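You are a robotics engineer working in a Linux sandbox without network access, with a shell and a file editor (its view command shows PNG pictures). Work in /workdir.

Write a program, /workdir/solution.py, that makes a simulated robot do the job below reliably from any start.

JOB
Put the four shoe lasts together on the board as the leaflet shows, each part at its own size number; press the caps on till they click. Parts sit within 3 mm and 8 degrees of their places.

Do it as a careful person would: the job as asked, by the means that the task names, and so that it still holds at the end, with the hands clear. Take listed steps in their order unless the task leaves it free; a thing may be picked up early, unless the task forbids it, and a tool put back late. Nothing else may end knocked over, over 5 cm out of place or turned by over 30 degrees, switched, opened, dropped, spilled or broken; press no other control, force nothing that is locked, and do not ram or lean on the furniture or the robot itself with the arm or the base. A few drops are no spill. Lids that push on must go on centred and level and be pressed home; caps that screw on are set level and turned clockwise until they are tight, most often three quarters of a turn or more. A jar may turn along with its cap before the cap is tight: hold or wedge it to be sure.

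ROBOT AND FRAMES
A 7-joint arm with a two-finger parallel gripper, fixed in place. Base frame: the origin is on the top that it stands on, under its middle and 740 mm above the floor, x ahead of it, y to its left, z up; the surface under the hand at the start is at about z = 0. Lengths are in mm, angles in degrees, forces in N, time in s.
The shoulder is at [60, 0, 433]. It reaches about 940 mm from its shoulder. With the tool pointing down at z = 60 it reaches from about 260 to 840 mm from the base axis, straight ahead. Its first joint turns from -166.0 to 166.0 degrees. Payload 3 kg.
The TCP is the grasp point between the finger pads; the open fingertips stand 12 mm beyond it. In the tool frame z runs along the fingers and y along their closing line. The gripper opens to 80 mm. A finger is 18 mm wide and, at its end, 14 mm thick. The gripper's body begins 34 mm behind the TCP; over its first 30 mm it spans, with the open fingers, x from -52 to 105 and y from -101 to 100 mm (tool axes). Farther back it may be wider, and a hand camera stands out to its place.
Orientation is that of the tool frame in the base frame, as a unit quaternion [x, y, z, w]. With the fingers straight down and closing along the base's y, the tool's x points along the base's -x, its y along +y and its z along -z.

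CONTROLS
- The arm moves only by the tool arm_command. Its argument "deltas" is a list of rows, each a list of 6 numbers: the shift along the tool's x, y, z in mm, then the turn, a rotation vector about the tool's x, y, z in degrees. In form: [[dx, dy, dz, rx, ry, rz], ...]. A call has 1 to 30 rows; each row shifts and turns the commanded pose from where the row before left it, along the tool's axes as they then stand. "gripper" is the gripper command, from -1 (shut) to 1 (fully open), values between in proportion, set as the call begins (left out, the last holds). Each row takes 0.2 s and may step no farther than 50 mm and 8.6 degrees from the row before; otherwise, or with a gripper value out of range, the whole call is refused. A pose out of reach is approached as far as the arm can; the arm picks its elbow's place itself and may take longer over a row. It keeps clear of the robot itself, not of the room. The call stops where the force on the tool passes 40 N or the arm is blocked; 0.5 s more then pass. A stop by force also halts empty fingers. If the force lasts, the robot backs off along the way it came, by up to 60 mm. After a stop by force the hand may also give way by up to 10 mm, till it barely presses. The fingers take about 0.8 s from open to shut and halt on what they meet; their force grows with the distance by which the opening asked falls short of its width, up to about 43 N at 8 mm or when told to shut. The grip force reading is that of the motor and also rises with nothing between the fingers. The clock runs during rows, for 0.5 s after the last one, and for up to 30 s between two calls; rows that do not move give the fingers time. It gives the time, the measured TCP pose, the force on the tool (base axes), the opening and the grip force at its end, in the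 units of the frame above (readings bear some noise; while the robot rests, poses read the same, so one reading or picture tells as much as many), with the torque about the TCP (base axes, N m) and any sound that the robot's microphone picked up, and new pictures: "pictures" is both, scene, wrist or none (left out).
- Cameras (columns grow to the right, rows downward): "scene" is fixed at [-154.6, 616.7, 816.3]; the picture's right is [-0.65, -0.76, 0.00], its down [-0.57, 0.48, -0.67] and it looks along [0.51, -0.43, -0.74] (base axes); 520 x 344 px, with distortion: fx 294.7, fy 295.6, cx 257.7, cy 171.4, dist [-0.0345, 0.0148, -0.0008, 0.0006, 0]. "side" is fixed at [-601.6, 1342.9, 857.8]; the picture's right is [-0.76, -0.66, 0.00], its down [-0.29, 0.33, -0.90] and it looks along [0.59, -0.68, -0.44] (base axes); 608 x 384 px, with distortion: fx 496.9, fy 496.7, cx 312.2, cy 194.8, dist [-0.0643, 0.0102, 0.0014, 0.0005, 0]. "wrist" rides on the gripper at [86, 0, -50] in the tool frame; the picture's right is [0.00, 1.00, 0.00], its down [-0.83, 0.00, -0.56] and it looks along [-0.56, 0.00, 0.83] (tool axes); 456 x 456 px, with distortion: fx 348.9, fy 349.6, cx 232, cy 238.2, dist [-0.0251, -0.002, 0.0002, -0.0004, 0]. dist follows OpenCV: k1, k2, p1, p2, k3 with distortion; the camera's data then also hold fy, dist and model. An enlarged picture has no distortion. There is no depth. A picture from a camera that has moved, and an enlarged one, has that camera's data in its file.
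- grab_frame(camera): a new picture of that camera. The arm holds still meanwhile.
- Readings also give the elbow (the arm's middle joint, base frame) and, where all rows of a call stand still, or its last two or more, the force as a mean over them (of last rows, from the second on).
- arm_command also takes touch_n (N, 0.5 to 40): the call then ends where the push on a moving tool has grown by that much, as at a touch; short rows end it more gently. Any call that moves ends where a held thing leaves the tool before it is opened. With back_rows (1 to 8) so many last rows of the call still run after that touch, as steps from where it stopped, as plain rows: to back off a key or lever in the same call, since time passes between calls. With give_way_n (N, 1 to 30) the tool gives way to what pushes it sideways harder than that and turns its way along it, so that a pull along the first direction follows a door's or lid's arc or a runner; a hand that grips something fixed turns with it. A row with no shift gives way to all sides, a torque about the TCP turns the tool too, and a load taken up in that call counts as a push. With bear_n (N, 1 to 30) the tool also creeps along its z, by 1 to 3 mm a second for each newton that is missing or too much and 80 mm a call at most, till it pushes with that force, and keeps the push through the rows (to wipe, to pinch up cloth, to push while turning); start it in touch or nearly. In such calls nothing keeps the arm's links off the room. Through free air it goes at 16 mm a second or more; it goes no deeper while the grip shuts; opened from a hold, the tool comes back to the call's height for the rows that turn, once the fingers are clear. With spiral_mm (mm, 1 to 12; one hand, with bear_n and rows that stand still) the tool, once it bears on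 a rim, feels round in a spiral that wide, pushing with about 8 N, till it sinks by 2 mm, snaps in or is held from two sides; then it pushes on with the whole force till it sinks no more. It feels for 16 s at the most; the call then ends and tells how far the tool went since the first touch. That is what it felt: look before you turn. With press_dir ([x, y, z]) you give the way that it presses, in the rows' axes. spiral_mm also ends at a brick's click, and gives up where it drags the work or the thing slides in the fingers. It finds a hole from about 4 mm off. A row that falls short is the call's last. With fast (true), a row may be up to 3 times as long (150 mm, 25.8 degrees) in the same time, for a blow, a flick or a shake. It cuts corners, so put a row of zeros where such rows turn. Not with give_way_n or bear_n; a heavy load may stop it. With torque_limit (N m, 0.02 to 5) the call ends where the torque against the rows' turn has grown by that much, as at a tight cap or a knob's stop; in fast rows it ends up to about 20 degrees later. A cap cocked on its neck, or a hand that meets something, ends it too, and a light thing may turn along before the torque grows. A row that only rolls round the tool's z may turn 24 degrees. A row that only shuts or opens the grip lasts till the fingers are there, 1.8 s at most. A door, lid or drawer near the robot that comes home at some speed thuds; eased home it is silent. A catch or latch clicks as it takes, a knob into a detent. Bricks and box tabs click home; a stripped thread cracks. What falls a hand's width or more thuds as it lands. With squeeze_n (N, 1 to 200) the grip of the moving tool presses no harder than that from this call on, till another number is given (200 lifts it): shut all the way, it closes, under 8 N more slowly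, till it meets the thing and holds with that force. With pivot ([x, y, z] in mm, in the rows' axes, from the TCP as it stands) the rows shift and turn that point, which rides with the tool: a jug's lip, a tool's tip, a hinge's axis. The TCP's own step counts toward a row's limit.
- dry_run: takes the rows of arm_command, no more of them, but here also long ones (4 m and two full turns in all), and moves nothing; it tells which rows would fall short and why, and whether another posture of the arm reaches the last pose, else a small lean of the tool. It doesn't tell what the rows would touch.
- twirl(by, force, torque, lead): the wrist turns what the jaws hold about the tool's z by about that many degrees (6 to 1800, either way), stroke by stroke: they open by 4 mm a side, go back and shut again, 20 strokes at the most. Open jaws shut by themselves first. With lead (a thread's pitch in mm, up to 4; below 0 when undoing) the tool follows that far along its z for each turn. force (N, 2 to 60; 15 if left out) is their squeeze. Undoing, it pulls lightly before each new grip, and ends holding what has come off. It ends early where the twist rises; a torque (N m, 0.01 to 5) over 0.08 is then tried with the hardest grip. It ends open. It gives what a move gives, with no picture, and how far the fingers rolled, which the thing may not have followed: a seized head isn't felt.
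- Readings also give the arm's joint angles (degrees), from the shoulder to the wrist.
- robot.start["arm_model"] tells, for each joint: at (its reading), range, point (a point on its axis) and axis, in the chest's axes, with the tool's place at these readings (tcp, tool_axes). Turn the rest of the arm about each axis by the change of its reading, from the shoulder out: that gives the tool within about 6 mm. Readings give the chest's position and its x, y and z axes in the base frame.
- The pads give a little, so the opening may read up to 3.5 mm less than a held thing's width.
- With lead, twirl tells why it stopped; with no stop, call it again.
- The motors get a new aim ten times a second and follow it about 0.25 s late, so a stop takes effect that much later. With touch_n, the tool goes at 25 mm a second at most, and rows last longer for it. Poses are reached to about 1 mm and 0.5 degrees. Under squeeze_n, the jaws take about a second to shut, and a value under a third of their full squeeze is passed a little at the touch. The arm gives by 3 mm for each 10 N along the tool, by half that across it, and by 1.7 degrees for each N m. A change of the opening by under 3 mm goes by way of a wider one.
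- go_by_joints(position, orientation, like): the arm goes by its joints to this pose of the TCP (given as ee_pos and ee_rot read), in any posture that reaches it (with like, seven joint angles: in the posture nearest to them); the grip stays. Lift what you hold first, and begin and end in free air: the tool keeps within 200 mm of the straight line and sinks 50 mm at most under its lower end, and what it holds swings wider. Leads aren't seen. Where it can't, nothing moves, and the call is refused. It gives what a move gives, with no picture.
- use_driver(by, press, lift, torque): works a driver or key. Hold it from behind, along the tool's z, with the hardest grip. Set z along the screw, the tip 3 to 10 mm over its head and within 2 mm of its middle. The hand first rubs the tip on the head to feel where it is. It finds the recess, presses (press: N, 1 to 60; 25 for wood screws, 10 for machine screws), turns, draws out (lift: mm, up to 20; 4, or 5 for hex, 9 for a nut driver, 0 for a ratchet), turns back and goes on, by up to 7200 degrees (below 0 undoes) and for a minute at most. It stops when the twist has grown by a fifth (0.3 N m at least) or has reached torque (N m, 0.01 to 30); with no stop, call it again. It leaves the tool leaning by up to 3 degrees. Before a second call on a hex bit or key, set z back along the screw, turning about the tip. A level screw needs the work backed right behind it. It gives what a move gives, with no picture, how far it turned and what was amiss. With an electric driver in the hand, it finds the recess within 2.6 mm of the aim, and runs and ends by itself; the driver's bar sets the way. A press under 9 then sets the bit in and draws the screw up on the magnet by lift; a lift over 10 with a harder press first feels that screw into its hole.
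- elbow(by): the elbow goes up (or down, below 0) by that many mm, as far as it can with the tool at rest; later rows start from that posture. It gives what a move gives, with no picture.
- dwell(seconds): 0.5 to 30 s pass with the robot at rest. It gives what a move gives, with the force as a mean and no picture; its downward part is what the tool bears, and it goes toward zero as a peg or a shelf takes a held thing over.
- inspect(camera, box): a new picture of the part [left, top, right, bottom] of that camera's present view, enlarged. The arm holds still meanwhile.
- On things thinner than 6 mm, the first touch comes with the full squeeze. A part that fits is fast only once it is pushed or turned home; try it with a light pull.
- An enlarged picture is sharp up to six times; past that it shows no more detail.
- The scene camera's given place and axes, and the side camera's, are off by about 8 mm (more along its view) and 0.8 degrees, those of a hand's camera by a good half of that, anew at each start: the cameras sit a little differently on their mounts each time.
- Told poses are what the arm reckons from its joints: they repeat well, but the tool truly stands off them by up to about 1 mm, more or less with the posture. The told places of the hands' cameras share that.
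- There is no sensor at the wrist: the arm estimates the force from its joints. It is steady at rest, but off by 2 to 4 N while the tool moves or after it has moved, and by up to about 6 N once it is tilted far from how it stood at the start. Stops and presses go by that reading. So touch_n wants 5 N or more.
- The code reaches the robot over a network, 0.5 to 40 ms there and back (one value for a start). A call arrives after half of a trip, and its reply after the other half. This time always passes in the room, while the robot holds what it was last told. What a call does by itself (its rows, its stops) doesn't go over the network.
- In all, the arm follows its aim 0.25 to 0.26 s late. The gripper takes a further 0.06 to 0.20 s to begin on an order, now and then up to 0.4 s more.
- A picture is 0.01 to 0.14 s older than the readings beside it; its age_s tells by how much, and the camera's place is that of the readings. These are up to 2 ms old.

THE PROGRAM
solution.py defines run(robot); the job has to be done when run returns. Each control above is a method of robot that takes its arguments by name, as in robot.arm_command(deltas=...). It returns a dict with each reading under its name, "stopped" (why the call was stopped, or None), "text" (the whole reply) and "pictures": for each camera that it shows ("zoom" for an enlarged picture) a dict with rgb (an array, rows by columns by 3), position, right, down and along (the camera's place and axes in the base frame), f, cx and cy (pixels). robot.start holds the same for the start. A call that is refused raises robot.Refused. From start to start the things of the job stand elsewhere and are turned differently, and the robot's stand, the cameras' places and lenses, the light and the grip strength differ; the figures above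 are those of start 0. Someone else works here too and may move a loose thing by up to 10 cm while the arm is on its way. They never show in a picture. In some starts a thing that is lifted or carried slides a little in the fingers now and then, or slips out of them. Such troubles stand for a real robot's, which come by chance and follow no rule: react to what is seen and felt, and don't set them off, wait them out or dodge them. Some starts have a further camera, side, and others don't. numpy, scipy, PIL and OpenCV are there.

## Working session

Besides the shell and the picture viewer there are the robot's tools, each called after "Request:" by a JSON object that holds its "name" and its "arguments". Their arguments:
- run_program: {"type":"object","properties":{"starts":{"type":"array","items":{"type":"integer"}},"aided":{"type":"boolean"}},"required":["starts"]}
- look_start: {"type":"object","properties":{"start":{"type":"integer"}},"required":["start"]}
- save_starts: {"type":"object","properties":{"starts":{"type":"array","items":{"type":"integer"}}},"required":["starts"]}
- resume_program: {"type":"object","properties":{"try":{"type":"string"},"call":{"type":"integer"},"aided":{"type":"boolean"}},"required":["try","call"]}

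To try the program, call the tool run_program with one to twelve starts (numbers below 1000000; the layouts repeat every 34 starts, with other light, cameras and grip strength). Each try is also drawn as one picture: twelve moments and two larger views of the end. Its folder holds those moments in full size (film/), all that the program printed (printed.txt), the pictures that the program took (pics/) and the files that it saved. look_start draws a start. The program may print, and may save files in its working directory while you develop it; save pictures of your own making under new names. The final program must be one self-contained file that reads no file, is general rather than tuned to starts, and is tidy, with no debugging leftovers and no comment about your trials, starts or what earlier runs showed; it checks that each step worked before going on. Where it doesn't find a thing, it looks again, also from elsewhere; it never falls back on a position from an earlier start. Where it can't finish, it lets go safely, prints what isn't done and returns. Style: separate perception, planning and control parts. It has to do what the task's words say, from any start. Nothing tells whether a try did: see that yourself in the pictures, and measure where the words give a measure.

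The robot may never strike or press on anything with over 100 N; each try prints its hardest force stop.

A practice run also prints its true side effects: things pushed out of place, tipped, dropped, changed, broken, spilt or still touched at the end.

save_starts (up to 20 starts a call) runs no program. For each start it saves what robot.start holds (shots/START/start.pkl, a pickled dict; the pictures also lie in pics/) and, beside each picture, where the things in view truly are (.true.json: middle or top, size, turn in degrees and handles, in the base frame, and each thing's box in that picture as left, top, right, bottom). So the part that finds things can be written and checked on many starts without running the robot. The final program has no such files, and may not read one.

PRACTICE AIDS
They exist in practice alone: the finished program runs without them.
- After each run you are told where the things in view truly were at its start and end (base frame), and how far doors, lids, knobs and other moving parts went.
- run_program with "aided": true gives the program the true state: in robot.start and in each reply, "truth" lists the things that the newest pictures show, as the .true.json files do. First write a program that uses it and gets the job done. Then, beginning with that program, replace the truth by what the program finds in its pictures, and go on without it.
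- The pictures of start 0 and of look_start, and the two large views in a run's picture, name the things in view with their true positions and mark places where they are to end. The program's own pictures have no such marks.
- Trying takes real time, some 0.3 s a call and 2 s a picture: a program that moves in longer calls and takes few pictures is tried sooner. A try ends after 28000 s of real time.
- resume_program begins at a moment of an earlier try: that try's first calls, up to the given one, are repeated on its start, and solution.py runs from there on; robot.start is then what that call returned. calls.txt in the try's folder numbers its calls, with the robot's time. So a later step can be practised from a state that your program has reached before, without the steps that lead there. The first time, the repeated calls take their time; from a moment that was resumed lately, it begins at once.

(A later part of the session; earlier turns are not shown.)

```bash
cd /workdir && ls && wc -l dev/*.py && cat dev/m0_head.py
```

```text
dev
pics
runs
shots
solution.py
start0
tab.py
    28 dev/cam.py
    33 dev/dbg.py
    23 dev/ex1.py
    20 dev/ex2.py
    47 dev/ex3.py
    32 dev/ex4.py
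    49 dev/ex5.py
    12 dev/ex6.py
    30 dev/ex7.py
    64 dev/exlib.py
    90 dev/fitshape.py
    49 dev/fitshape2.py
   228 dev/m0_head.py
   539 dev/m1_perc.py
   262 dev/m2_plan.py
   426 dev/m3_ctrl.py
    26 dev/m4_dev.py
    12 dev/mont.py
    15 dev/p1.py
    14 dev/p2.py
    19 dev/p3.py
    15 dev/p4.py
    14 dev/p5.py
    64 dev/refit.py
  1481 dev/sol.py
     8 dev/t1.py
    57 dev/t2.py
    43 dev/t3.py
     9 dev/t4.py
    29 dev/t5.py
    12 dev/t6.py
    18 dev/t7.py
    24 dev/t8.py
  3792 total
"""Put four shoe lasts together on their board: heels on the pegs, foreparts down the dovetails, caps on the pins.

The file has four parts: geometry, perception, planning and control.
Lengths are in mm, angles in degrees, and poses are 4 x 4 matrices in the base frame unless named otherwise.
"""
import itertools
from dataclasses import dataclass
from functools import lru_cache

import cv2
import numpy as np
from scipy import ndimage
from scipy.interpolate import PchipInterpolator
from scipy.optimize import least_squares, linear_sum_assignment
from scipy.spatial import ConvexHull, KDTree
from scipy.spatial.transform import Rotation

# ======================================================================================================================
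# Geometry
#
# The frame of a last lies in its sole, in the middle of the joint, with x toward the toe. The board's frame is that of
# a last in the middle of the board. The frame of a cap lies in the middle of its open end.
# ======================================================================================================================

HEEL, FOREPART, CAP, SEAT = "heel", "forepart", "cap", "seat"
SIZES = (21, 23, 25, 27)
LANE_Y = {21: -138.0, 23: -46.0, 25: 46.0, 27: 138.0}
BOARD_TOP = 14.0
BOARD_BOX = np.array([[-87.0, -189.0, -BOARD_TOP], [147.0, 189.0, 0.0]])
PEG_BOX = np.array([[-8.0, -4.0, 0.0], [8.0, 4.0, 20.0]])
TENON_BOX = np.array([[-9.0, -7.0, 4.0], [0.0, 7.0, 42.0]])
SLOT_BOX = np.array([[-9.5, -8.0, -1.0], [0.5, 8.0, 65.0]])
CAP_RADIUS, CAP_HEIGHT, SEAT_RADIUS, PIN_HEIGHT = 10.0, 11.0, 7.0, 5.0
LEAFLET_WIDTH, LEAFLET_HEIGHT, LEAFLET_LEAN, LEAFLET_DEPTH = 420.0, 265.0, 150.0, 193.0
SHOULDER = np.array([60.0, 0.0, 433.0])

# The profile of the smallest last from heel (0) to toe (1). Each section is the upper half of a superellipse.
JOINT = 0.4
PROFILE = np.array([
    # along, width, middle, top, sole, exponent
    [0.00, 0.100, 0.00, 31.3, 0.00, 2.60],
    [0.01, 0.243, 0.00, 40.7, 0.00, 2.60],
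    [0.03, 0.421, 0.00, 48.1, 0.00, 2.60],
    [0.06, 0.559, 0.00, 52.8, 0.00, 2.60],
    [0.10, 0.654, 0.00, 54.6, 0.00, 2.60],
    [0.15, 0.722, 0.00, 54.9, 0.00, 2.60],
    [0.20, 0.752, 0.00, 54.6, 0.00, 2.60],
    [0.25, 0.766, 0.00, 54.3, 0.00, 2.62],
    [0.30, 0.774, 0.00, 53.6, 0.00, 2.66],
    [0.35, 0.782, 0.00, 52.5, 0.00, 2.75],
    [0.40, 0.797, 0.00, 51.0, 0.00, 2.87],
    [0.45, 0.829, 0.00, 47.5, 0.00, 3.00],
    [0.50, 0.871, 0.00, 41.6, 0.00, 3.12],
    [0.55, 0.914, -0.07, 36.4, 0.00, 3.20],
    [0.60, 0.949, -0.30, 32.1, 0.00, 3.20],
    [0.65, 0.979, -0.66, 28.1, 0.00, 3.20],
    [0.70, 0.991, -1.10, 25.1, 0.00, 3.20],
    [0.75, 0.978, -1.75, 22.7, 0.00, 3.20],
    [0.80, 0.939, -2.50, 20.9, 0.00, 3.20],
    [0.85, 0.877, -3.38, 19.5, 0.20, 3.20],
    [0.90, 0.762, -4.30, 18.1, 1.56, 3.20],
    [0.94, 0.616, -5.28, 16.5, 3.62, 3.20],
    [0.97, 0.454, -6.10, 14.7, 5.19, 3.20],
    [0.99, 0.266, -6.60, 11.5, 6.38, 3.20],
    [1.00, 0.100, -6.80, 9.0, 8.00, 3.20]])


def pose(position=(0.0, 0.0, 0.0), rotation=None):
    matrix = np.eye(4)
    matrix[:3, 3] = position
    if rotation is not None:
        matrix[:3, :3] = rotation
    return matrix


def shift(x=0.0, y=0.0, z=0.0):
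    return pose((x, y, z))


def turn(x=0.0, y=0.0, z=0.0):
    """The pose that turns by this rotation vector."""
    return pose(rotation=Rotation.from_rotvec([x, y, z], degrees=True).as_matrix())


def inverse(frame):
    return pose(-frame[:3, :3].T @ frame[:3, 3], frame[:3, :3].T)


def carry(frame, points):
    """Points given in a frame, as seen from outside it."""
    return np.asarray(points, float) @ frame[:3, :3].T + frame[:3, 3]


def difference(first, second):
    """Shift and rotation vector that lead from the first pose to the second, in the first one's axes."""
    step = inverse(first) @ second
    return np.r_[step[:3, 3], Rotation.from_matrix(step[:3, :3]).as_rotvec(degrees=True)]


def stepped(frame, step):
    return frame @ shift(*step[:3]) @ turn(*step[3:])


def heading(vector):
    return np.degrees(np.arctan2(vector[1], vector[0]))


def wrapped(angle):
    return (angle + 180.0) % 360.0 - 180.0


def unit(vectors):
    return vectors / (np.linalg.norm(vectors, axis=-1, keepdims=True) + 1e-12)


def corners(box):
    return np.array(list(itertools.product(*np.transpose(box))))


def box_distance(points, box):
    """Signed distance of points from a box that is given by its lowest and highest corner."""
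    outside = np.maximum(box[0] - points, points - box[1])
    return np.linalg.norm(np.maximum(outside, 0.0), axis=-1) + np.minimum(outside.max(axis=-1), 0.0)


def last_length(size):
    return size * 20.0 / 3.0


def last_width(size):
    return 50.1 + 1.5 * (size - 21)


def joint_height(size):
    return 51.0 + 1.45 * (size - 21)


def peg_x(size):
    return -0.24 * last_length(size)


def seat_height(size):
    """Height over the sole of the disc on which the cap sits."""
    return 55.4 + 1.5 * (size - 21)


def last_profile(size, along):
    """x, half width, middle line, top, sole and the section's exponent at these shares of a last's length."""
    width, middle, top, sole, exponent = PchipInterpolator(PROFILE[:, 0], PROFILE[:, 1:])(along).T
    rise = joint_height(size) / joint_height(21)
    return (along - JOINT) * last_length(size), width * last_width(size) / 2, middle, top * rise, sole * rise, exponent


class Shape:
    """A body lofted through convex rings, with boxes where fittings hide its surface."""

    def __init__(self, rings, fittings=()):
        self.rings, self.fittings = rings, fittings
        self.points = np.vstack([rings[::2, ::3].reshape(-1, 3), rings[-1, ::3]] + [corners(box) for box in fittings])
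        self.box = np.array([self.points.min(axis=0), self.points.max(axis=0)])
        self.centre = (rings.min(axis=(0, 1)) + rings.max(axis=(0, 1))) / 2
        ends = np.broadcast_to(rings[[0, -1]].mean(axis=1, keepdims=True), (2,) + rings.shape[1:])
        grid = np.concatenate([ends[:1], rings, ends[1:]])
        beside = np.roll(grid, -1, axis=1)
        faces = unit(np.cross(beside[:-1] - grid[1:], beside[1:] - grid[:-1]))
        self.edges = np.concatenate([(grid + beside)[1:-1], (grid[:-1] + grid[1:])[1:-1]]).reshape(-1, 3) / 2
        self.one_side = np.concatenate([faces[:-1], faces[1:-1]]).reshape(-1, 3)
        self.other_side = np.concatenate([faces[1:], np.roll(faces, 1, axis=1)[1:-1]]).reshape(-1, 3)

    def contour(self, eye):
        """Points where the surface turns away from the eye, and its normals there."""
        rays = self.edges - eye
        one, other = (rays * self.one_side).sum(1), (rays * self.other_side).sum(1)
        found = one * other < 0
        share = (one[found] / (one - other)[found])[:, None]
        return self.edges[found], unit((1 - share) * self.one_side[found] + share * self.other_side[found])


@lru_cache(maxsize=None)
def shape_of(kind, size):
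    if kind in (CAP, SEAT):
        angle = np.radians(np.arange(0, 360, 7.5))
        circle = np.c_[np.cos(angle), np.sin(angle), 0 * angle]
        radius, levels = (CAP_RADIUS, np.linspace(0, CAP_HEIGHT, 7)) if kind == CAP else (SEAT_RADIUS, (-1.0, 0.0))
        return Shape(np.array([radius * circle + [0, 0, z] for z in levels]))
    if kind == HEEL:
        along = np.r_[0, 0.005, 0.01, 0.02, 0.03, 0.045, np.linspace(0.06, JOINT, 18)]
        pin = np.array([[-7.0, -7.0, -3.0], [7.0, 7.0, PIN_HEIGHT]]) + [peg_x(size), 0, seat_height(size)]
        fittings = (pin,)
    else:
        along = np.r_[np.linspace(JOINT, 0.94, 28), 0.955, 0.97, 0.98, 0.99, 0.995, 1]
        fittings = (TENON_BOX,)
    x, half, middle, top, sole, exponent = (column[:, None] for column in last_profile(size, along))
    angle = np.linspace(0, np.pi, 41)
    radius = (np.abs(np.cos(angle)) ** exponent + np.abs(np.sin(angle)) ** exponent) ** (-1 / exponent)
    across = np.hstack([radius * np.cos(angle), np.linspace(-1, 1, 18)[1:-1] + 0 * x])
    up = np.hstack([radius * np.sin(angle), np.zeros(16) + 0 * x])
    return Shape(np.stack([x + 0 * up, middle + half * across, sole + (top - sole) * up], axis=-1), fittings)


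@dataclass(eq=False)
class Thing:
    kind: str
    size: int
    pose: np.ndarray = None
    last_seen: np.ndarray = None
    placed: bool = False
    failures: int = 0

    @property
    def shape(self):
        return shape_of(self.kind, self.size)

    @property
    def centre(self):
        return carry(self.pose, self.shape.centre)

    def __str__(self):
        return f"{self.kind} {self.size}"


def finger_boxes(opening):
    """The two fingers in the tool frame: for each the tip and the shank."""
    half = opening / 2
    left = [np.array([[-9.0, half, -8.0], [9.0, half + 14, 12.0]]),
            np.array([[-10.5, half, -34.0], [10.5, half + 25, -8.0]])]
    return left + [np.sort(box * [1, -1, 1], axis=0) for box in left]
```

```bash
cd /workdir && cat dev/m1_perc.py
```

```text
# ======================================================================================================================
# Perception
#
# Everything is measured with the wrist camera, by laying the known shapes over its pictures.
# ======================================================================================================================

TOLD_MOUNT = pose((86.5, 0.0, -51.25), [[0, -0.8266, -0.5628], [1, 0, 0], [0, -0.5628, 0.8266]])
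RESTING = np.array([30.0, 30.0, 1e-3, 1e-3, 1e-3, 30.0])


class View:
    """One picture of the wrist camera, with the fingers where they stood."""

    def __init__(self, picture, opening):
        self.raw = picture["rgb"].astype(np.float32)
        self.focal = np.array([picture["f"], picture.get("fy", picture["f"])])
        self.middle = np.array([picture["cx"], picture["cy"]]) - 0.5
        self.distortion = np.array(picture.get("dist", np.zeros(5)), float)
        axes = Rotation.from_matrix(np.transpose([picture["right"], picture["down"], picture["along"]]))
        self.told = pose(picture["position"], axes.as_matrix())
        self.tool = self.told @ inverse(TOLD_MOUNT)
        self.fingers = [(self.tool, box) for box in finger_boxes(opening)]
        self.calibrate(np.zeros(6))
        self.balance(np.ones(3))

    def calibrate(self, mount_error):
        self.camera = stepped(self.told, mount_error)
        self.eye = self.camera[:3, 3]

    def balance(self, gains):
        self.rgb = self.raw * gains.astype(np.float32)
        self.green = greenness(cv2.GaussianBlur(self.rgb, (0, 0), 0.7)) > 0.5

    def _distort(self, flat):
        k1, k2, p1, p2, _ = self.distortion
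        x, y = flat[..., 0], flat[..., 1]
        square = x * x + y * y
        radial = 1 + k1 * square + k2 * square ** 2
        return np.stack([x * radial + 2 * p1 * x * y + p2 * (square + 2 * x * x),
                         y * radial + 2 * p2 * x * y + p1 * (square + 2 * y * y)], axis=-1)

    def project(self, points):
        local = (points - self.eye) @ self.camera[:3, :3]
        flat = np.clip(local[..., :2] / np.maximum(local[..., 2:], 1e-3), -1.5, 1.5)
        return self.middle + self.focal * self._distort(flat)

    def rays(self, pixels):
        flat = wanted = (pixels - self.middle) / self.focal
        for _ in range(4):
            flat = flat + wanted - self._distort(flat)
        return unit(np.concatenate([flat, np.ones_like(flat[..., :1])], axis=-1)) @ self.camera[:3, :3].T

    def on_level(self, pixels, height):
        rays = self.rays(pixels)
        return self.eye + rays * (height - self.eye[2]) / np.minimum(rays[..., 2:], -1e-3)

    def inside(self, pixels, border=3):
        return ((pixels >= border) & (pixels <= np.array(self.raw.shape[1::-1]) - 1 - border)).all(axis=-1)

    def sample(self, pixels, image=None):
        """Colours at a grid of pixel positions."""
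        grid = pixels.astype(np.float32)
        return cv2.remap(self.rgb if image is None else image, grid[..., 0], grid[..., 1], cv2.INTER_LINEAR,
                         borderMode=cv2.BORDER_REPLICATE)

    def shows(self, points, blinds=()):
        """Which points are in the picture, with neither a finger nor one of these (pose, box) pairs in the way."""
        seen = self.inside(self.project(points))
        for frame, box in list(blinds) + self.fingers:
            start, ends = carry(inverse(frame), self.eye), carry(inverse(frame), points)
            crossings = (box[:, None] + [[[-1.5]], [[1.5]]] - start) / (ends - start + 1e-9)
            seen &= crossings.min(axis=0).max(axis=1) > np.minimum(crossings.max(axis=0).min(axis=1), 1.0)
        return seen

    def cover(self, point_sets, grow=0):
        """Mask of the pixels within the convex hull of any of these sets of points."""
        mask = np.zeros(self.green.shape, np.uint8)
        for pixels in point_sets:
            cv2.fillConvexPoly(mask, cv2.convexHull(np.round(pixels * 8).astype(np.int32)), 1, shift=3)
        return (cv2.dilate(mask, np.ones((2 * grow + 1,) * 2)) if grow else mask) > 0

    def silhouette(self, shape, frame, grow=0):
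        rings = self.project(carry(frame, np.concatenate([shape.rings[:-1:2], shape.rings[-1:]])))
        return self.cover(np.concatenate([rings[:-1], rings[1:]], axis=1), grow)

    def clutter(self, things):
        """Mask of the pixels at which these things are expected."""
        mask = np.zeros(self.green.shape, bool)
        for thing in things:
            if self.inside(self.project(carry(thing.pose, thing.shape.points))).any():
                mask |= self.silhouette(thing.shape, thing.pose, 3)
                mask |= self.box_mask([(thing.pose, box) for box in thing.shape.fittings], 2)
        return mask

    def marked(self, pixels, mask):
        return self.sample(pixels[None], mask.astype(np.uint8))[0] > 0

    def box_mask(self, boxes, grow=0):
        return self.cover([self.project(carry(frame, corners(box))) for frame, box in boxes], grow)


# ---- Colours: each gives about 1 for its colour and 0 for others -----------------------------------------------------

def greenness(rgb):
    red, green, blue = np.moveaxis(rgb, -1, 0)
    return np.clip(np.minimum((green - red) / 0.35, (green - blue) / 0.7) / (green + 6), 0, 1)


def woodness(rgb):
    red, green, blue = np.moveaxis(rgb, -1, 0)
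    return ((green > 0.7 * red) & (green < 0.92 * red) & (blue > 0.28 * red) & (blue < 0.75 * red)) * 1.0


def redness(rgb):
    red, green, blue = np.moveaxis(rgb, -1, 0)
    return np.clip((red - 1.5 * np.maximum(green, blue)) / (red + 10) / 0.4, 0, 1)


def yellowness(rgb):
    red, green, blue = np.moveaxis(rgb, -1, 0)
    strength = np.clip((np.minimum(red, green) - 1.8 * blue) / (green + 10) / 0.5, 0, 1)
    return strength * ((green > 0.6 * red) & (green < 1.05 * red))


def blueness(rgb):
    red, green, blue = np.moveaxis(rgb, -1, 0)
    return np.clip((blue - np.maximum(1.2 * red, green)) / (blue + 10) / 0.4, 0, 1)


CAP_COLOUR = {21: redness, 23: yellowness, 25: blueness}


def grey_gains(views):
    """Gains of the three channels that turn the grey of the room neutral."""
    colours = np.vstack([view.raw[::4, ::4].reshape(-1, 3) for view in views])
    grey = (np.ptp(colours, axis=1) < 0.3 * colours.max(axis=1)) & (colours.min(axis=1) > 50)
    tint = np.median(colours[grey] / colours[grey].mean(axis=1, keepdims=True), axis=0)
    return 1 / tint


# ---- The board and the camera's mount --------------------------------------------------------------------------------

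@lru_cache(maxsize=None)
def board_outlines():
    """Points and normals of the four outlines that are printed on the board."""
    points, normals = [], []
    along = (1 - np.cos(np.linspace(0.2, np.pi - 0.2, 60))) / 2
    for size in SIZES:
        x, half, middle, *_ = last_profile(size, along)
        for side in (-1, 1):
            line = np.c_[x, LANE_Y[size] + middle + side * half, 0 * x]
            points.append(line)
            normals.append(unit(np.cross([0, 0, 1], np.gradient(line, axis=0))))
    return np.vstack(points), np.vstack(normals)


def board_pose(x, y, yaw):
    return shift(x, y, BOARD_TOP) @ turn(z=yaw)


def rough_board(views):
    """The patch of light wood that has the board's size, with the toes toward the robot; None if there is none."""
    step = 3.0
    axis = np.arange(-800, 800, step)
    ground = np.stack(np.broadcast_arrays(axis[None], axis[:, None], BOARD_TOP), axis=-1)
    votes = np.zeros(ground.shape[:2])
    for view in views:
        pixels = view.project(ground)
        seen = view.inside(pixels) & (view.sample(pixels, view.box_mask(view.fingers, 12).astype(np.uint8)) == 0)
        votes += seen * (woodness(view.sample(pixels)) - 0.4)
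    wood = ndimage.binary_opening(ndimage.binary_fill_holes(ndimage.binary_closing(votes > 0)), iterations=5)
    best, least = None, 60.0
    for patch in cv2.findContours(wood.astype(np.uint8), cv2.RETR_EXTERNAL, cv2.CHAIN_APPROX_SIMPLE)[0]:
        middle, sides, angle = cv2.minAreaRect(patch)
        misfit = np.abs(np.sort(sides) * step - np.ptp(BOARD_BOX, axis=0)[:2]).sum()
        if misfit < least:
            middle = axis[0] + step * np.array(middle)
            yaw = angle + 90 * (sides[0] > sides[1])
            yaw += 180 * (abs(wrapped(yaw - heading(-middle))) > 90)
            best, least = board_pose(*middle, yaw) @ shift(x=-BOARD_BOX[:, 0].mean()), misfit
    return best


def trace_outlines(view, board, reach, hidden=None):
    """Look for the printed lines within reach (mm) of their places: which points were found, and at which pixels."""
    points, normals = board_outlines()
    world = carry(board, points)
    pixels = view.project(world)
    across = view.project(world + normals @ board[:3, :3].T) - pixels
    scale = np.linalg.norm(across, axis=1, keepdims=True) + 1e-6
    flank = 8
    stride = np.maximum(0.25 / scale, 0.15)
    steps = np.arange(-1, 1.01, 1 / (np.ceil(reach / stride.min()) + flank)) * (np.ceil(reach / stride.min()) + flank)
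    scan = pixels[:, None] + steps[:, None] * (stride * across)[:, None]
    colours = ndimage.gaussian_filter1d(view.sample(scan), 1.5, axis=1)
    light = colours[..., 0]
    before, middle, after = light[:, :-2 * flank], light[:, flank:-flank], light[:, 2 * flank:]
    wood = woodness(colours)
    depth = ((before + after) / 2 - middle - 0.3 * np.abs(before - after)) / (before + after + 1) * 2
    depth *= wood[:, :-2 * flank] * wood[:, 2 * flank:] * (np.abs(steps[flank:-flank] * stride) <= reach)
    rows, peak = np.arange(len(points)), np.clip(depth.argmax(axis=1), 1, depth.shape[1] - 2)
    left, top, right = (depth[rows, peak + k] for k in (-1, 0, 1))
    found = (top > 0.05) & (left > 0) & (right > 0) & view.shows(world)
    if hidden is not None:
        found &= ~view.marked(pixels, hidden)
    offset = steps[peak + flank] + np.clip((right - left) / (2 * (2 * top - left - right) + 1e-9), -1, 1)
    return np.flatnonzero(found), (pixels + offset[:, None] * stride * across)[found]


def outline_errors(view, board, trace):
    points, normals = (array[trace[0]] for array in board_outlines())
    return ((carry(inverse(board), view.on_level(trace[1], BOARD_TOP)) - points) * normals).sum(axis=1)


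def fit_board_and_mount(views, board, mount_error):
    """The board's pose and the error of the camera's mount that make all views agree, and how many points do."""
    values = np.r_[board[:2, 3], heading(board[:, 0]), mount_error]

    def errors(trial, traces, scale):
        for view in views:
            view.calibrate(trial[3:])
        found = [outline_errors(view, board_pose(*trial[:3]), trace) for view, trace in zip(views, traces)]
        return np.r_[scale * np.arcsinh(np.concatenate(found) / scale), trial[3:] * [0.4, 0.4, 0.4, 6, 6, 6]]

    for reach in (12, 6, 3, 2):
        traces = [trace_outlines(view, board_pose(*values[:3]), reach) for view in views]
        values = least_squares(errors, values, args=(traces, reach / 4), max_nfev=12).x
        agreeing = int((np.abs(errors(values, traces, 1.0)) < 0.7).sum())
    return board_pose(*values[:3]), values[3:], agreeing


def board_in_view(view, board, hidden=None):
    """The board's pose as this one picture has it, which takes out the arm's small errors at that place."""
    start = np.r_[board[:2, 3], heading(board[:, 0])]
    values = start
    for reach in (3, 1.5):
        trace = trace_outlines(view, board_pose(*values), reach, hidden)
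        values = least_squares(
            lambda trial: np.r_[outline_errors(view, board_pose(*trial), trace), (trial - start) * [0.4, 0.4, 3.0]],
            values, loss="soft_l1", f_scale=0.2, max_nfev=10).x
    return board_pose(*values)


# ---- The leaflet -----------------------------------------------------------------------------------------------------

def leaflet_points(across, up):
    """Points of the leaning sheet in the leaflet's frame (foot of the sheet, x toward the reader), from shares."""
    return np.stack(np.broadcast_arrays(-LEAFLET_LEAN * up, LEAFLET_WIDTH * across, LEAFLET_HEIGHT * up), axis=-1)


def find_leaflet(views, board):
    """The pose behind the board at which the sheet's edges part white paper from what lies around it."""
    spread, rise = np.linspace(-0.47, 0.47, 24), np.linspace(0.02, 0.6, 12)
    inner, outer = (np.vstack([leaflet_points(spread, 0.015 * side), leaflet_points(0.5 - 0.01 * side, rise),
                               leaflet_points(0.01 * side - 0.5, rise)]) for side in (1, -1))
    papers = [view.rgb.min(axis=2) for view in views]

    def contrast(grid):
        frames = np.array([board @ shift(x, y, -BOARD_TOP) @ turn(z=yaw) for x, y, yaw in grid])
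        total = np.zeros(len(frames))
        for view, paper in zip(views, papers):
            pixels = [view.project(np.einsum("fij,pj->fpi", frames[:, :3, :3], points) + frames[:, None, :3, 3])
                      for points in (inner, outer)]
            ratio = np.log((view.sample(pixels[0], paper) + 5) / (view.sample(pixels[1], paper) + 5))
            total += (np.clip(ratio, -0.4, 0.4) * view.inside(pixels[0]) * view.inside(pixels[1])).sum(axis=1)
        return frames[total.argmax()], grid[total.argmax()]

    _, rough = contrast(np.array(list(itertools.product(range(-220, -94, 5), range(-150, 151, 6), range(-10, 11, 2)))))
    return contrast(rough + np.array(list(itertools.product(range(-6, 7, 2), range(-8, 9, 2), np.arange(-2, 2.1, 0.5)))))[0]


# ---- Parts and caps --------------------------------------------------------------------------------------------------

@dataclass
class Match:
    """A pose laid over pictures: the share of the visible outline that lies on an edge, and the share in sight."""
    pose: np.ndarray
    support: float = 0.0
    in_sight: float = 0.0


def scan_edges(view, pixels, normals, reach, colour):
    """Offsets (px) along the normals at which the colour ends (None: at which any changes); NaN if out of reach."""
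    steps = np.arange(-np.ceil(reach) - 4, np.ceil(reach) + 4.1, 0.5)
    scan = pixels[:, None] + steps[:, None] * normals[:, None]
    colours = view.sample(scan)
    smooth = ndimage.uniform_filter1d(colours, 3, axis=1)
    if colour:
        fall = colour(smooth[:, 4:-12]) - colour(smooth[:, 12:-4])
    else:
        fall = np.tanh(np.linalg.norm(np.log((smooth[:, 5:-11] + 12) / (smooth[:, 11:-5] + 12)), axis=2) / 0.5)
    fall *= view.inside(scan[:, 4:-12], 0) & view.inside(scan[:, 12:-4], 0)
    best = (fall * (1 - 0.3 * np.abs(steps[8:-8]) / reach)).argmax(axis=1)
    rows = np.arange(len(pixels))
    window = colours[rows[:, None], best[:, None] + np.arange(17)]
    within, beyond = window[:, :4].mean(axis=1, keepdims=True), window[:, -4:].mean(axis=1, keepdims=True)
    contrast = ((within - beyond) ** 2).sum(axis=2)
    mixture = ((window[:, 3:-3] - beyond) * (within - beyond)).sum(axis=2) / (contrast + 1e-6)
    offsets = steps[best + 8] + (np.clip(mixture, -0.2, 1.2).sum(axis=1) - 5.5) / 2
    return np.where((fall[rows, best] > 0.35) & (contrast[:, 0] > 8 ** 2), offsets, np.nan)


def measure_outline(view, thing, frame, reach, hidden):
    """Points and normals of the thing's visible outline, how far (mm) out of each the picture has it, and its share."""
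    shape = thing.shape
    local, normals = shape.contour(carry(inverse(frame), view.eye))
    points, normals = carry(frame, local), normals @ frame[:3, :3].T
    pixels = view.project(points)
    outward = unit(view.project(points + 0.1 * normals) - pixels)
    kept = ~(view.marked(pixels + 2.5 * outward, view.silhouette(shape, frame)) & view.inside(pixels))
    spaced = np.zeros(len(points), bool)
    spaced[np.unique(np.round(points / 1.5), axis=0, return_index=True)[1]] = True
    if thing.kind == HEEL:
        kept &= box_distance(local, SLOT_BOX) > 0
    total = (kept & spaced).sum()
    kept &= spaced & view.shows(points, [(frame, box) for box in shape.fittings]) & ~view.marked(pixels, hidden)
    points, normals, pixels, outward = points[kept], normals[kept], pixels[kept], outward[kept]
    if len(points) < 5:
        return np.zeros((0, 3)), np.zeros((0, 3)), np.zeros(0), 0.0
    distance = np.linalg.norm(points - view.eye, axis=1)
    reach = max(1.5, reach * view.focal[0] / distance.mean())
    offsets = scan_edges(view, pixels, outward, reach, colour_of(thing))
    gaps = (view.rays(pixels + offsets[:, None] * outward) * normals).sum(axis=1) * distance
    return points, normals, gaps, len(points) / total


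def colour_of(thing):
    if thing.kind == SEAT:
        return lambda rgb: 1 - greenness(rgb)
    return CAP_COLOUR.get(thing.size) if thing.kind == CAP else greenness


def fit_pose(views, thing, frame, slack=RESTING, axes=None, reaches=(6, 3, 1.5, 1.5), hidden=None):
    """Move a pose onto the edges in the pictures. slack: how far it may go along and about the given axes."""
    axes = np.eye(3) if axes is None else axes
    hidden = hidden or [np.zeros_like(view.green) for view in views]
    moved, match = np.zeros(6), Match(frame)
    for reach in reaches:
        centre = carry(frame, thing.shape.centre)
        found = [measure_outline(view, thing, frame, reach, mask) for view, mask in zip(views, hidden)]
        points, normals, gaps = (np.concatenate([one[k] for one in found]) for k in range(3))
        pixel = np.concatenate([np.linalg.norm(one[0] - view.eye, axis=1) / view.focal[0]
                                for one, view in zip(found, views)])
        valid = np.isfinite(gaps)
        if valid.sum() < 8:
            return Match(frame, 0.0, max(one[3] for one in found))
        slopes = np.c_[normals @ axes, np.radians(np.cross(points - centre, normals) @ axes)][valid]
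        gaps, noise, step = gaps[valid], 0.25 + 0.35 * pixel[valid], np.zeros(6)
        for tolerance in (reach, reach / 2, reach / 4, reach / 4):
            weights = 0.1 / (noise ** 2 * (1 + (gaps - slopes @ step) ** 2 / (noise ** 2 + tolerance ** 2)) ** 2)
            step = np.linalg.solve(slopes.T * weights @ slopes + np.diag(1 / slack ** 2),
                                   slopes.T * weights @ gaps - moved / slack ** 2)
        moved += step
        frame = shift(*(centre + axes @ step[:3])) @ turn(*(axes @ step[3:])) @ shift(*-centre) @ frame
        support = np.exp(-0.125 * ((gaps - slopes @ step) / noise) ** 2).sum() / len(valid)
        match = Match(frame, support, max(one[3] for one in found))
    return match


def blobs(mask, least):
    count, labels, stats, _ = cv2.connectedComponentsWithStats(mask.astype(np.uint8))
    return [labels == k for k in range(1, count) if stats[k, cv2.CC_STAT_AREA] >= least]


def blob_centre(blob):
    rows, columns = np.nonzero(blob)
    return np.array([columns.mean(), rows.mean()])


def guess_poses(view, blob, thing, rests, count):
    """The poses on the ground whose silhouettes overlap the blob best."""
    target = blob_centre(blob)
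    outline = cv2.convexHull(cv2.findNonZero(blob.astype(np.uint8))).astype(np.float32)
    area, middle = cv2.contourArea(outline), hull_centre(outline)
    guesses = []
    for rest, yaw in itertools.product(rests, range(0, 360, 15)):
        frame = turn(z=yaw) @ rest
        centre = carry(frame, thing.shape.centre)
        frame = shift(*(view.on_level(target, centre[2]) - centre)) @ frame
        hull = cv2.convexHull(view.project(carry(frame, thing.shape.rings[::2, ::4].reshape(-1, 3))).astype(np.float32))
        miss = middle - hull_centre(hull)
        common = cv2.intersectConvexConvex(outline, hull + miss.astype(np.float32))[0]
        frame = shift(*(view.on_level(target + miss, centre[2]) - view.on_level(target, centre[2]))) @ frame
        guesses.append((common / (area + cv2.contourArea(hull) - common), frame))
    return sorted(guesses, key=lambda guess: -guess[0])[:count]


def hull_centre(hull):
    moments = cv2.moments(hull)
    return np.array([moments["m10"], moments["m01"]]) / (moments["m00"] + 1e-9)


@lru_cache(maxsize=None)
def resting_poses(kind, size):
    """The ways in which a thing can lie on the ground, the upright one first."""
    return [np.eye(4)]


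def cap_mask(view, size):
    if size in CAP_COLOUR:
        return CAP_COLOUR[size](cv2.GaussianBlur(view.rgb, (0, 0), 0.7)) > 0.5
    paper = cv2.GaussianBlur(view.rgb.min(axis=2), (0, 0), 0.7)
    span = int(view.focal[0] * 4 * CAP_RADIUS / view.eye[2]) | 1
    ground = cv2.morphologyEx(paper, cv2.MORPH_OPEN, np.ones((span, span)))
    return (paper > 1.25 * cv2.blur(ground, (span, span)) + 8) & (paper > 0.75 * view.rgb.max(axis=2))


def slack_at_rest(thing):
    return RESTING * [1, 1, 1, 1, 1, 1e-4 if thing.kind in (CAP, SEAT) else 1]


class Scene:
    """What is known of the table: the board, the leaflet and the twelve things."""

    def __init__(self, board, leaflet):
        self.board, self.leaflet = board, leaflet
        self.things = [Thing(kind, size) for kind in (HEEL, FOREPART, CAP) for size in SIZES]
        self.table = carry(board, corners(BOARD_BOX))[:, :2]

    def thing(self, kind, size):
        return next(thing for thing in self.things if (thing.kind, thing.size) == (kind, size))

    def known(self, but=None):
        return [thing for thing in self.things if thing.pose is not None and thing is not but]

    def missing(self):
        return [thing for thing in self.things if thing.pose is None]

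    def lane(self, size):
        return self.board @ shift(y=LANE_Y[size])

    def note_table(self):
        """Wherever a thing lies, there is table."""
        self.table = np.vstack([self.table] + [thing.centre[:2] for thing in self.known()])

    def ground(self, point):
        """Height of the surface under a point."""
        on_board = box_distance(carry(inverse(self.board), point)[:2], BOARD_BOX[:, :2]) < 0
        return BOARD_TOP * on_board

    def printed(self, view, labels=False):
        """Mask of the leaflet, whose pictures look like the things, and of the board's coloured labels."""
        sheet = leaflet_points(np.array([[-0.51], [0.51]]), np.linspace(0, 1.03, 9)).reshape(-1, 3)
        sheet = carry(self.leaflet, sheet)
        sheet = sheet[(sheet - view.eye) @ view.camera[:3, 2] > 20]
        mask = view.cover([view.project(sheet)] if len(sheet) else [])
        if labels:
            label = np.array([[115.0, -25.0, 0.0], [142.0, 25.0, 0.0]])
            mask |= view.box_mask([(self.lane(size), label) for size in SIZES], 1)
        return mask

    def hidden(self, view, thing):
        """Mask of the pixels that tell nothing of this thing's outline."""
        if thing.kind in (CAP, SEAT):
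            return np.zeros_like(view.green)
        return view.clutter(self.known(but=thing)) | self.printed(view)

    def match(self, views, thing, frame, **options):
        views = [view for view in views if view.inside(view.project(carry(frame, thing.shape.points))).any()]
        if not views:
            return Match(frame)
        options.setdefault("slack", slack_at_rest(thing))
        return fit_pose(views, thing, frame, hidden=[self.hidden(view, thing) for view in views], **options)

    def update(self, view):
        """Follow the loose things in a new picture, drop those that are gone, and look for the missing ones."""
        for thing in self.known():
            if thing.placed or view.shows(carry(thing.pose, thing.shape.points)).mean() < 0.6:
                continue
            behind = [other for other in self.known(but=thing) if other.kind != CAP]
            if thing.kind == CAP and view.marked(view.project(thing.centre[None]), view.clutter(behind))[0]:
                continue
            match = self.match([view], thing, thing.pose)
            if match.in_sight > 0.45 and match.support > 0.5:
                thing.pose = match.pose
            elif match.in_sight > 0.45 and match.support < 0.35:
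                thing.last_seen, thing.pose = thing.centre, None
        self.find_parts([view])
        self.find_caps([view])

    def find_parts(self, views):
        """Give poses to the missing heels and foreparts that these views show."""
        wanted = [thing for thing in self.missing() if thing.kind != CAP]
        leads = [(view, blob) for view in views for blob in blobs(self.strange_green(view), 120)] if wanted else []
        leads.sort(key=lambda lead: np.linalg.norm(blob_centre(lead[1]) - lead[0].middle))
        finds = []
        for view, blob in leads:
            if any((view.silhouette(thing.shape, match.pose) & blob).sum() > 0.5 * blob.sum()
                   for thing, match in (max(find.items(), key=lambda item: item[1].support) for find in finds)):
                continue
            guesses = [(overlap, thing, frame) for thing in wanted
                       for overlap, frame in guess_poses(view, blob, thing, resting_poses(thing.kind, thing.size), 2)]
            guesses = sorted((guess for guess in guesses if guess[0] > 0.6), key=lambda guess: -guess[0])[:6]
            tried = [(self.match([view], thing, frame), thing) for _, thing, frame in guesses]
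            if not tried:
                continue
            best, alike = max(tried, key=lambda one: one[0].support)
            if best.support < 0.5 or best.in_sight < 0.5:
                continue
            find = {thing: self.match(views, thing, best.pose @ shift(*(alike.shape.centre - thing.shape.centre)[:2]))
                    for thing in wanted if thing.kind == alike.kind}
            if max(match.support for match in find.values()) > 0.55:
                finds.append(find)
        support = np.array([[find[thing].support if thing in find else 0 for thing in wanted] for find in finds])
        for row, column in zip(*linear_sum_assignment(-support.reshape(len(finds), len(wanted)))):
            if support[row, column] > 0.55:
                wanted[column].pose = finds[row][wanted[column]].pose

    def strange_green(self, view):
        return ndimage.binary_opening(view.green & ~self.printed(view) & ~view.clutter(self.known()), iterations=2)

    def cap_leads(self, view, size):
        """Poses of the blobs that have a cap's colour and size and lie on bare table or board."""
        taken = self.printed(view, labels=True) | view.clutter(self.known()) | view.box_mask(view.fingers, 6)
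        angle = np.radians(np.arange(0, 360, 15))
        around = 2 * CAP_RADIUS * np.c_[np.cos(angle), np.sin(angle), 0 * angle]
        for blob in blobs(ndimage.binary_fill_holes(ndimage.binary_closing(cap_mask(view, size) & ~taken)), 25):
            pixel = blob_centre(blob)
            height = self.ground(view.on_level(pixel, BOARD_TOP))
            point = view.on_level(pixel, height + 0.7 * CAP_HEIGHT)
            square_mm = (np.linalg.norm(point - view.eye) / view.focal[0]) ** 2
            circle = np.pi * cv2.minEnclosingCircle(cv2.findNonZero(blob.astype(np.uint8)))[1] ** 2
            ring = view.sample(view.project(point + around)[None])[0]
            bare = (np.ptp(ring, axis=1) < 0.18 * ring.max(axis=1) + 2) | (woodness(ring) > 0)
            even = np.abs(np.log((ring[:, 1] + 8) / (np.median(ring[:, 1]) + 8))) < 0.3
            if 130 < blob.sum() * square_mm < 750 and blob.sum() > 0.5 * circle and (bare & even).mean() > 0.5:
                yield shift(*point[:2], height)

    def find_caps(self, views):
        """Give poses to the missing caps that these views show, each to the lead that most views agree on."""
        for cap in (thing for thing in self.missing() if thing.kind == CAP):
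            leads = [(view, frame) for view in views for frame in self.cap_leads(view, cap.size)]
            best = 0.0
            for _, frame in leads:
                witnesses = [view for view, other in leads if np.linalg.norm(other[:3, 3] - frame[:3, 3]) < CAP_RADIUS]
                match = self.match(witnesses, cap, frame)
                if match.support > 0.4 and match.support * len(witnesses) > best:
                    cap.pose, best = match.pose, match.support * len(witnesses)
```

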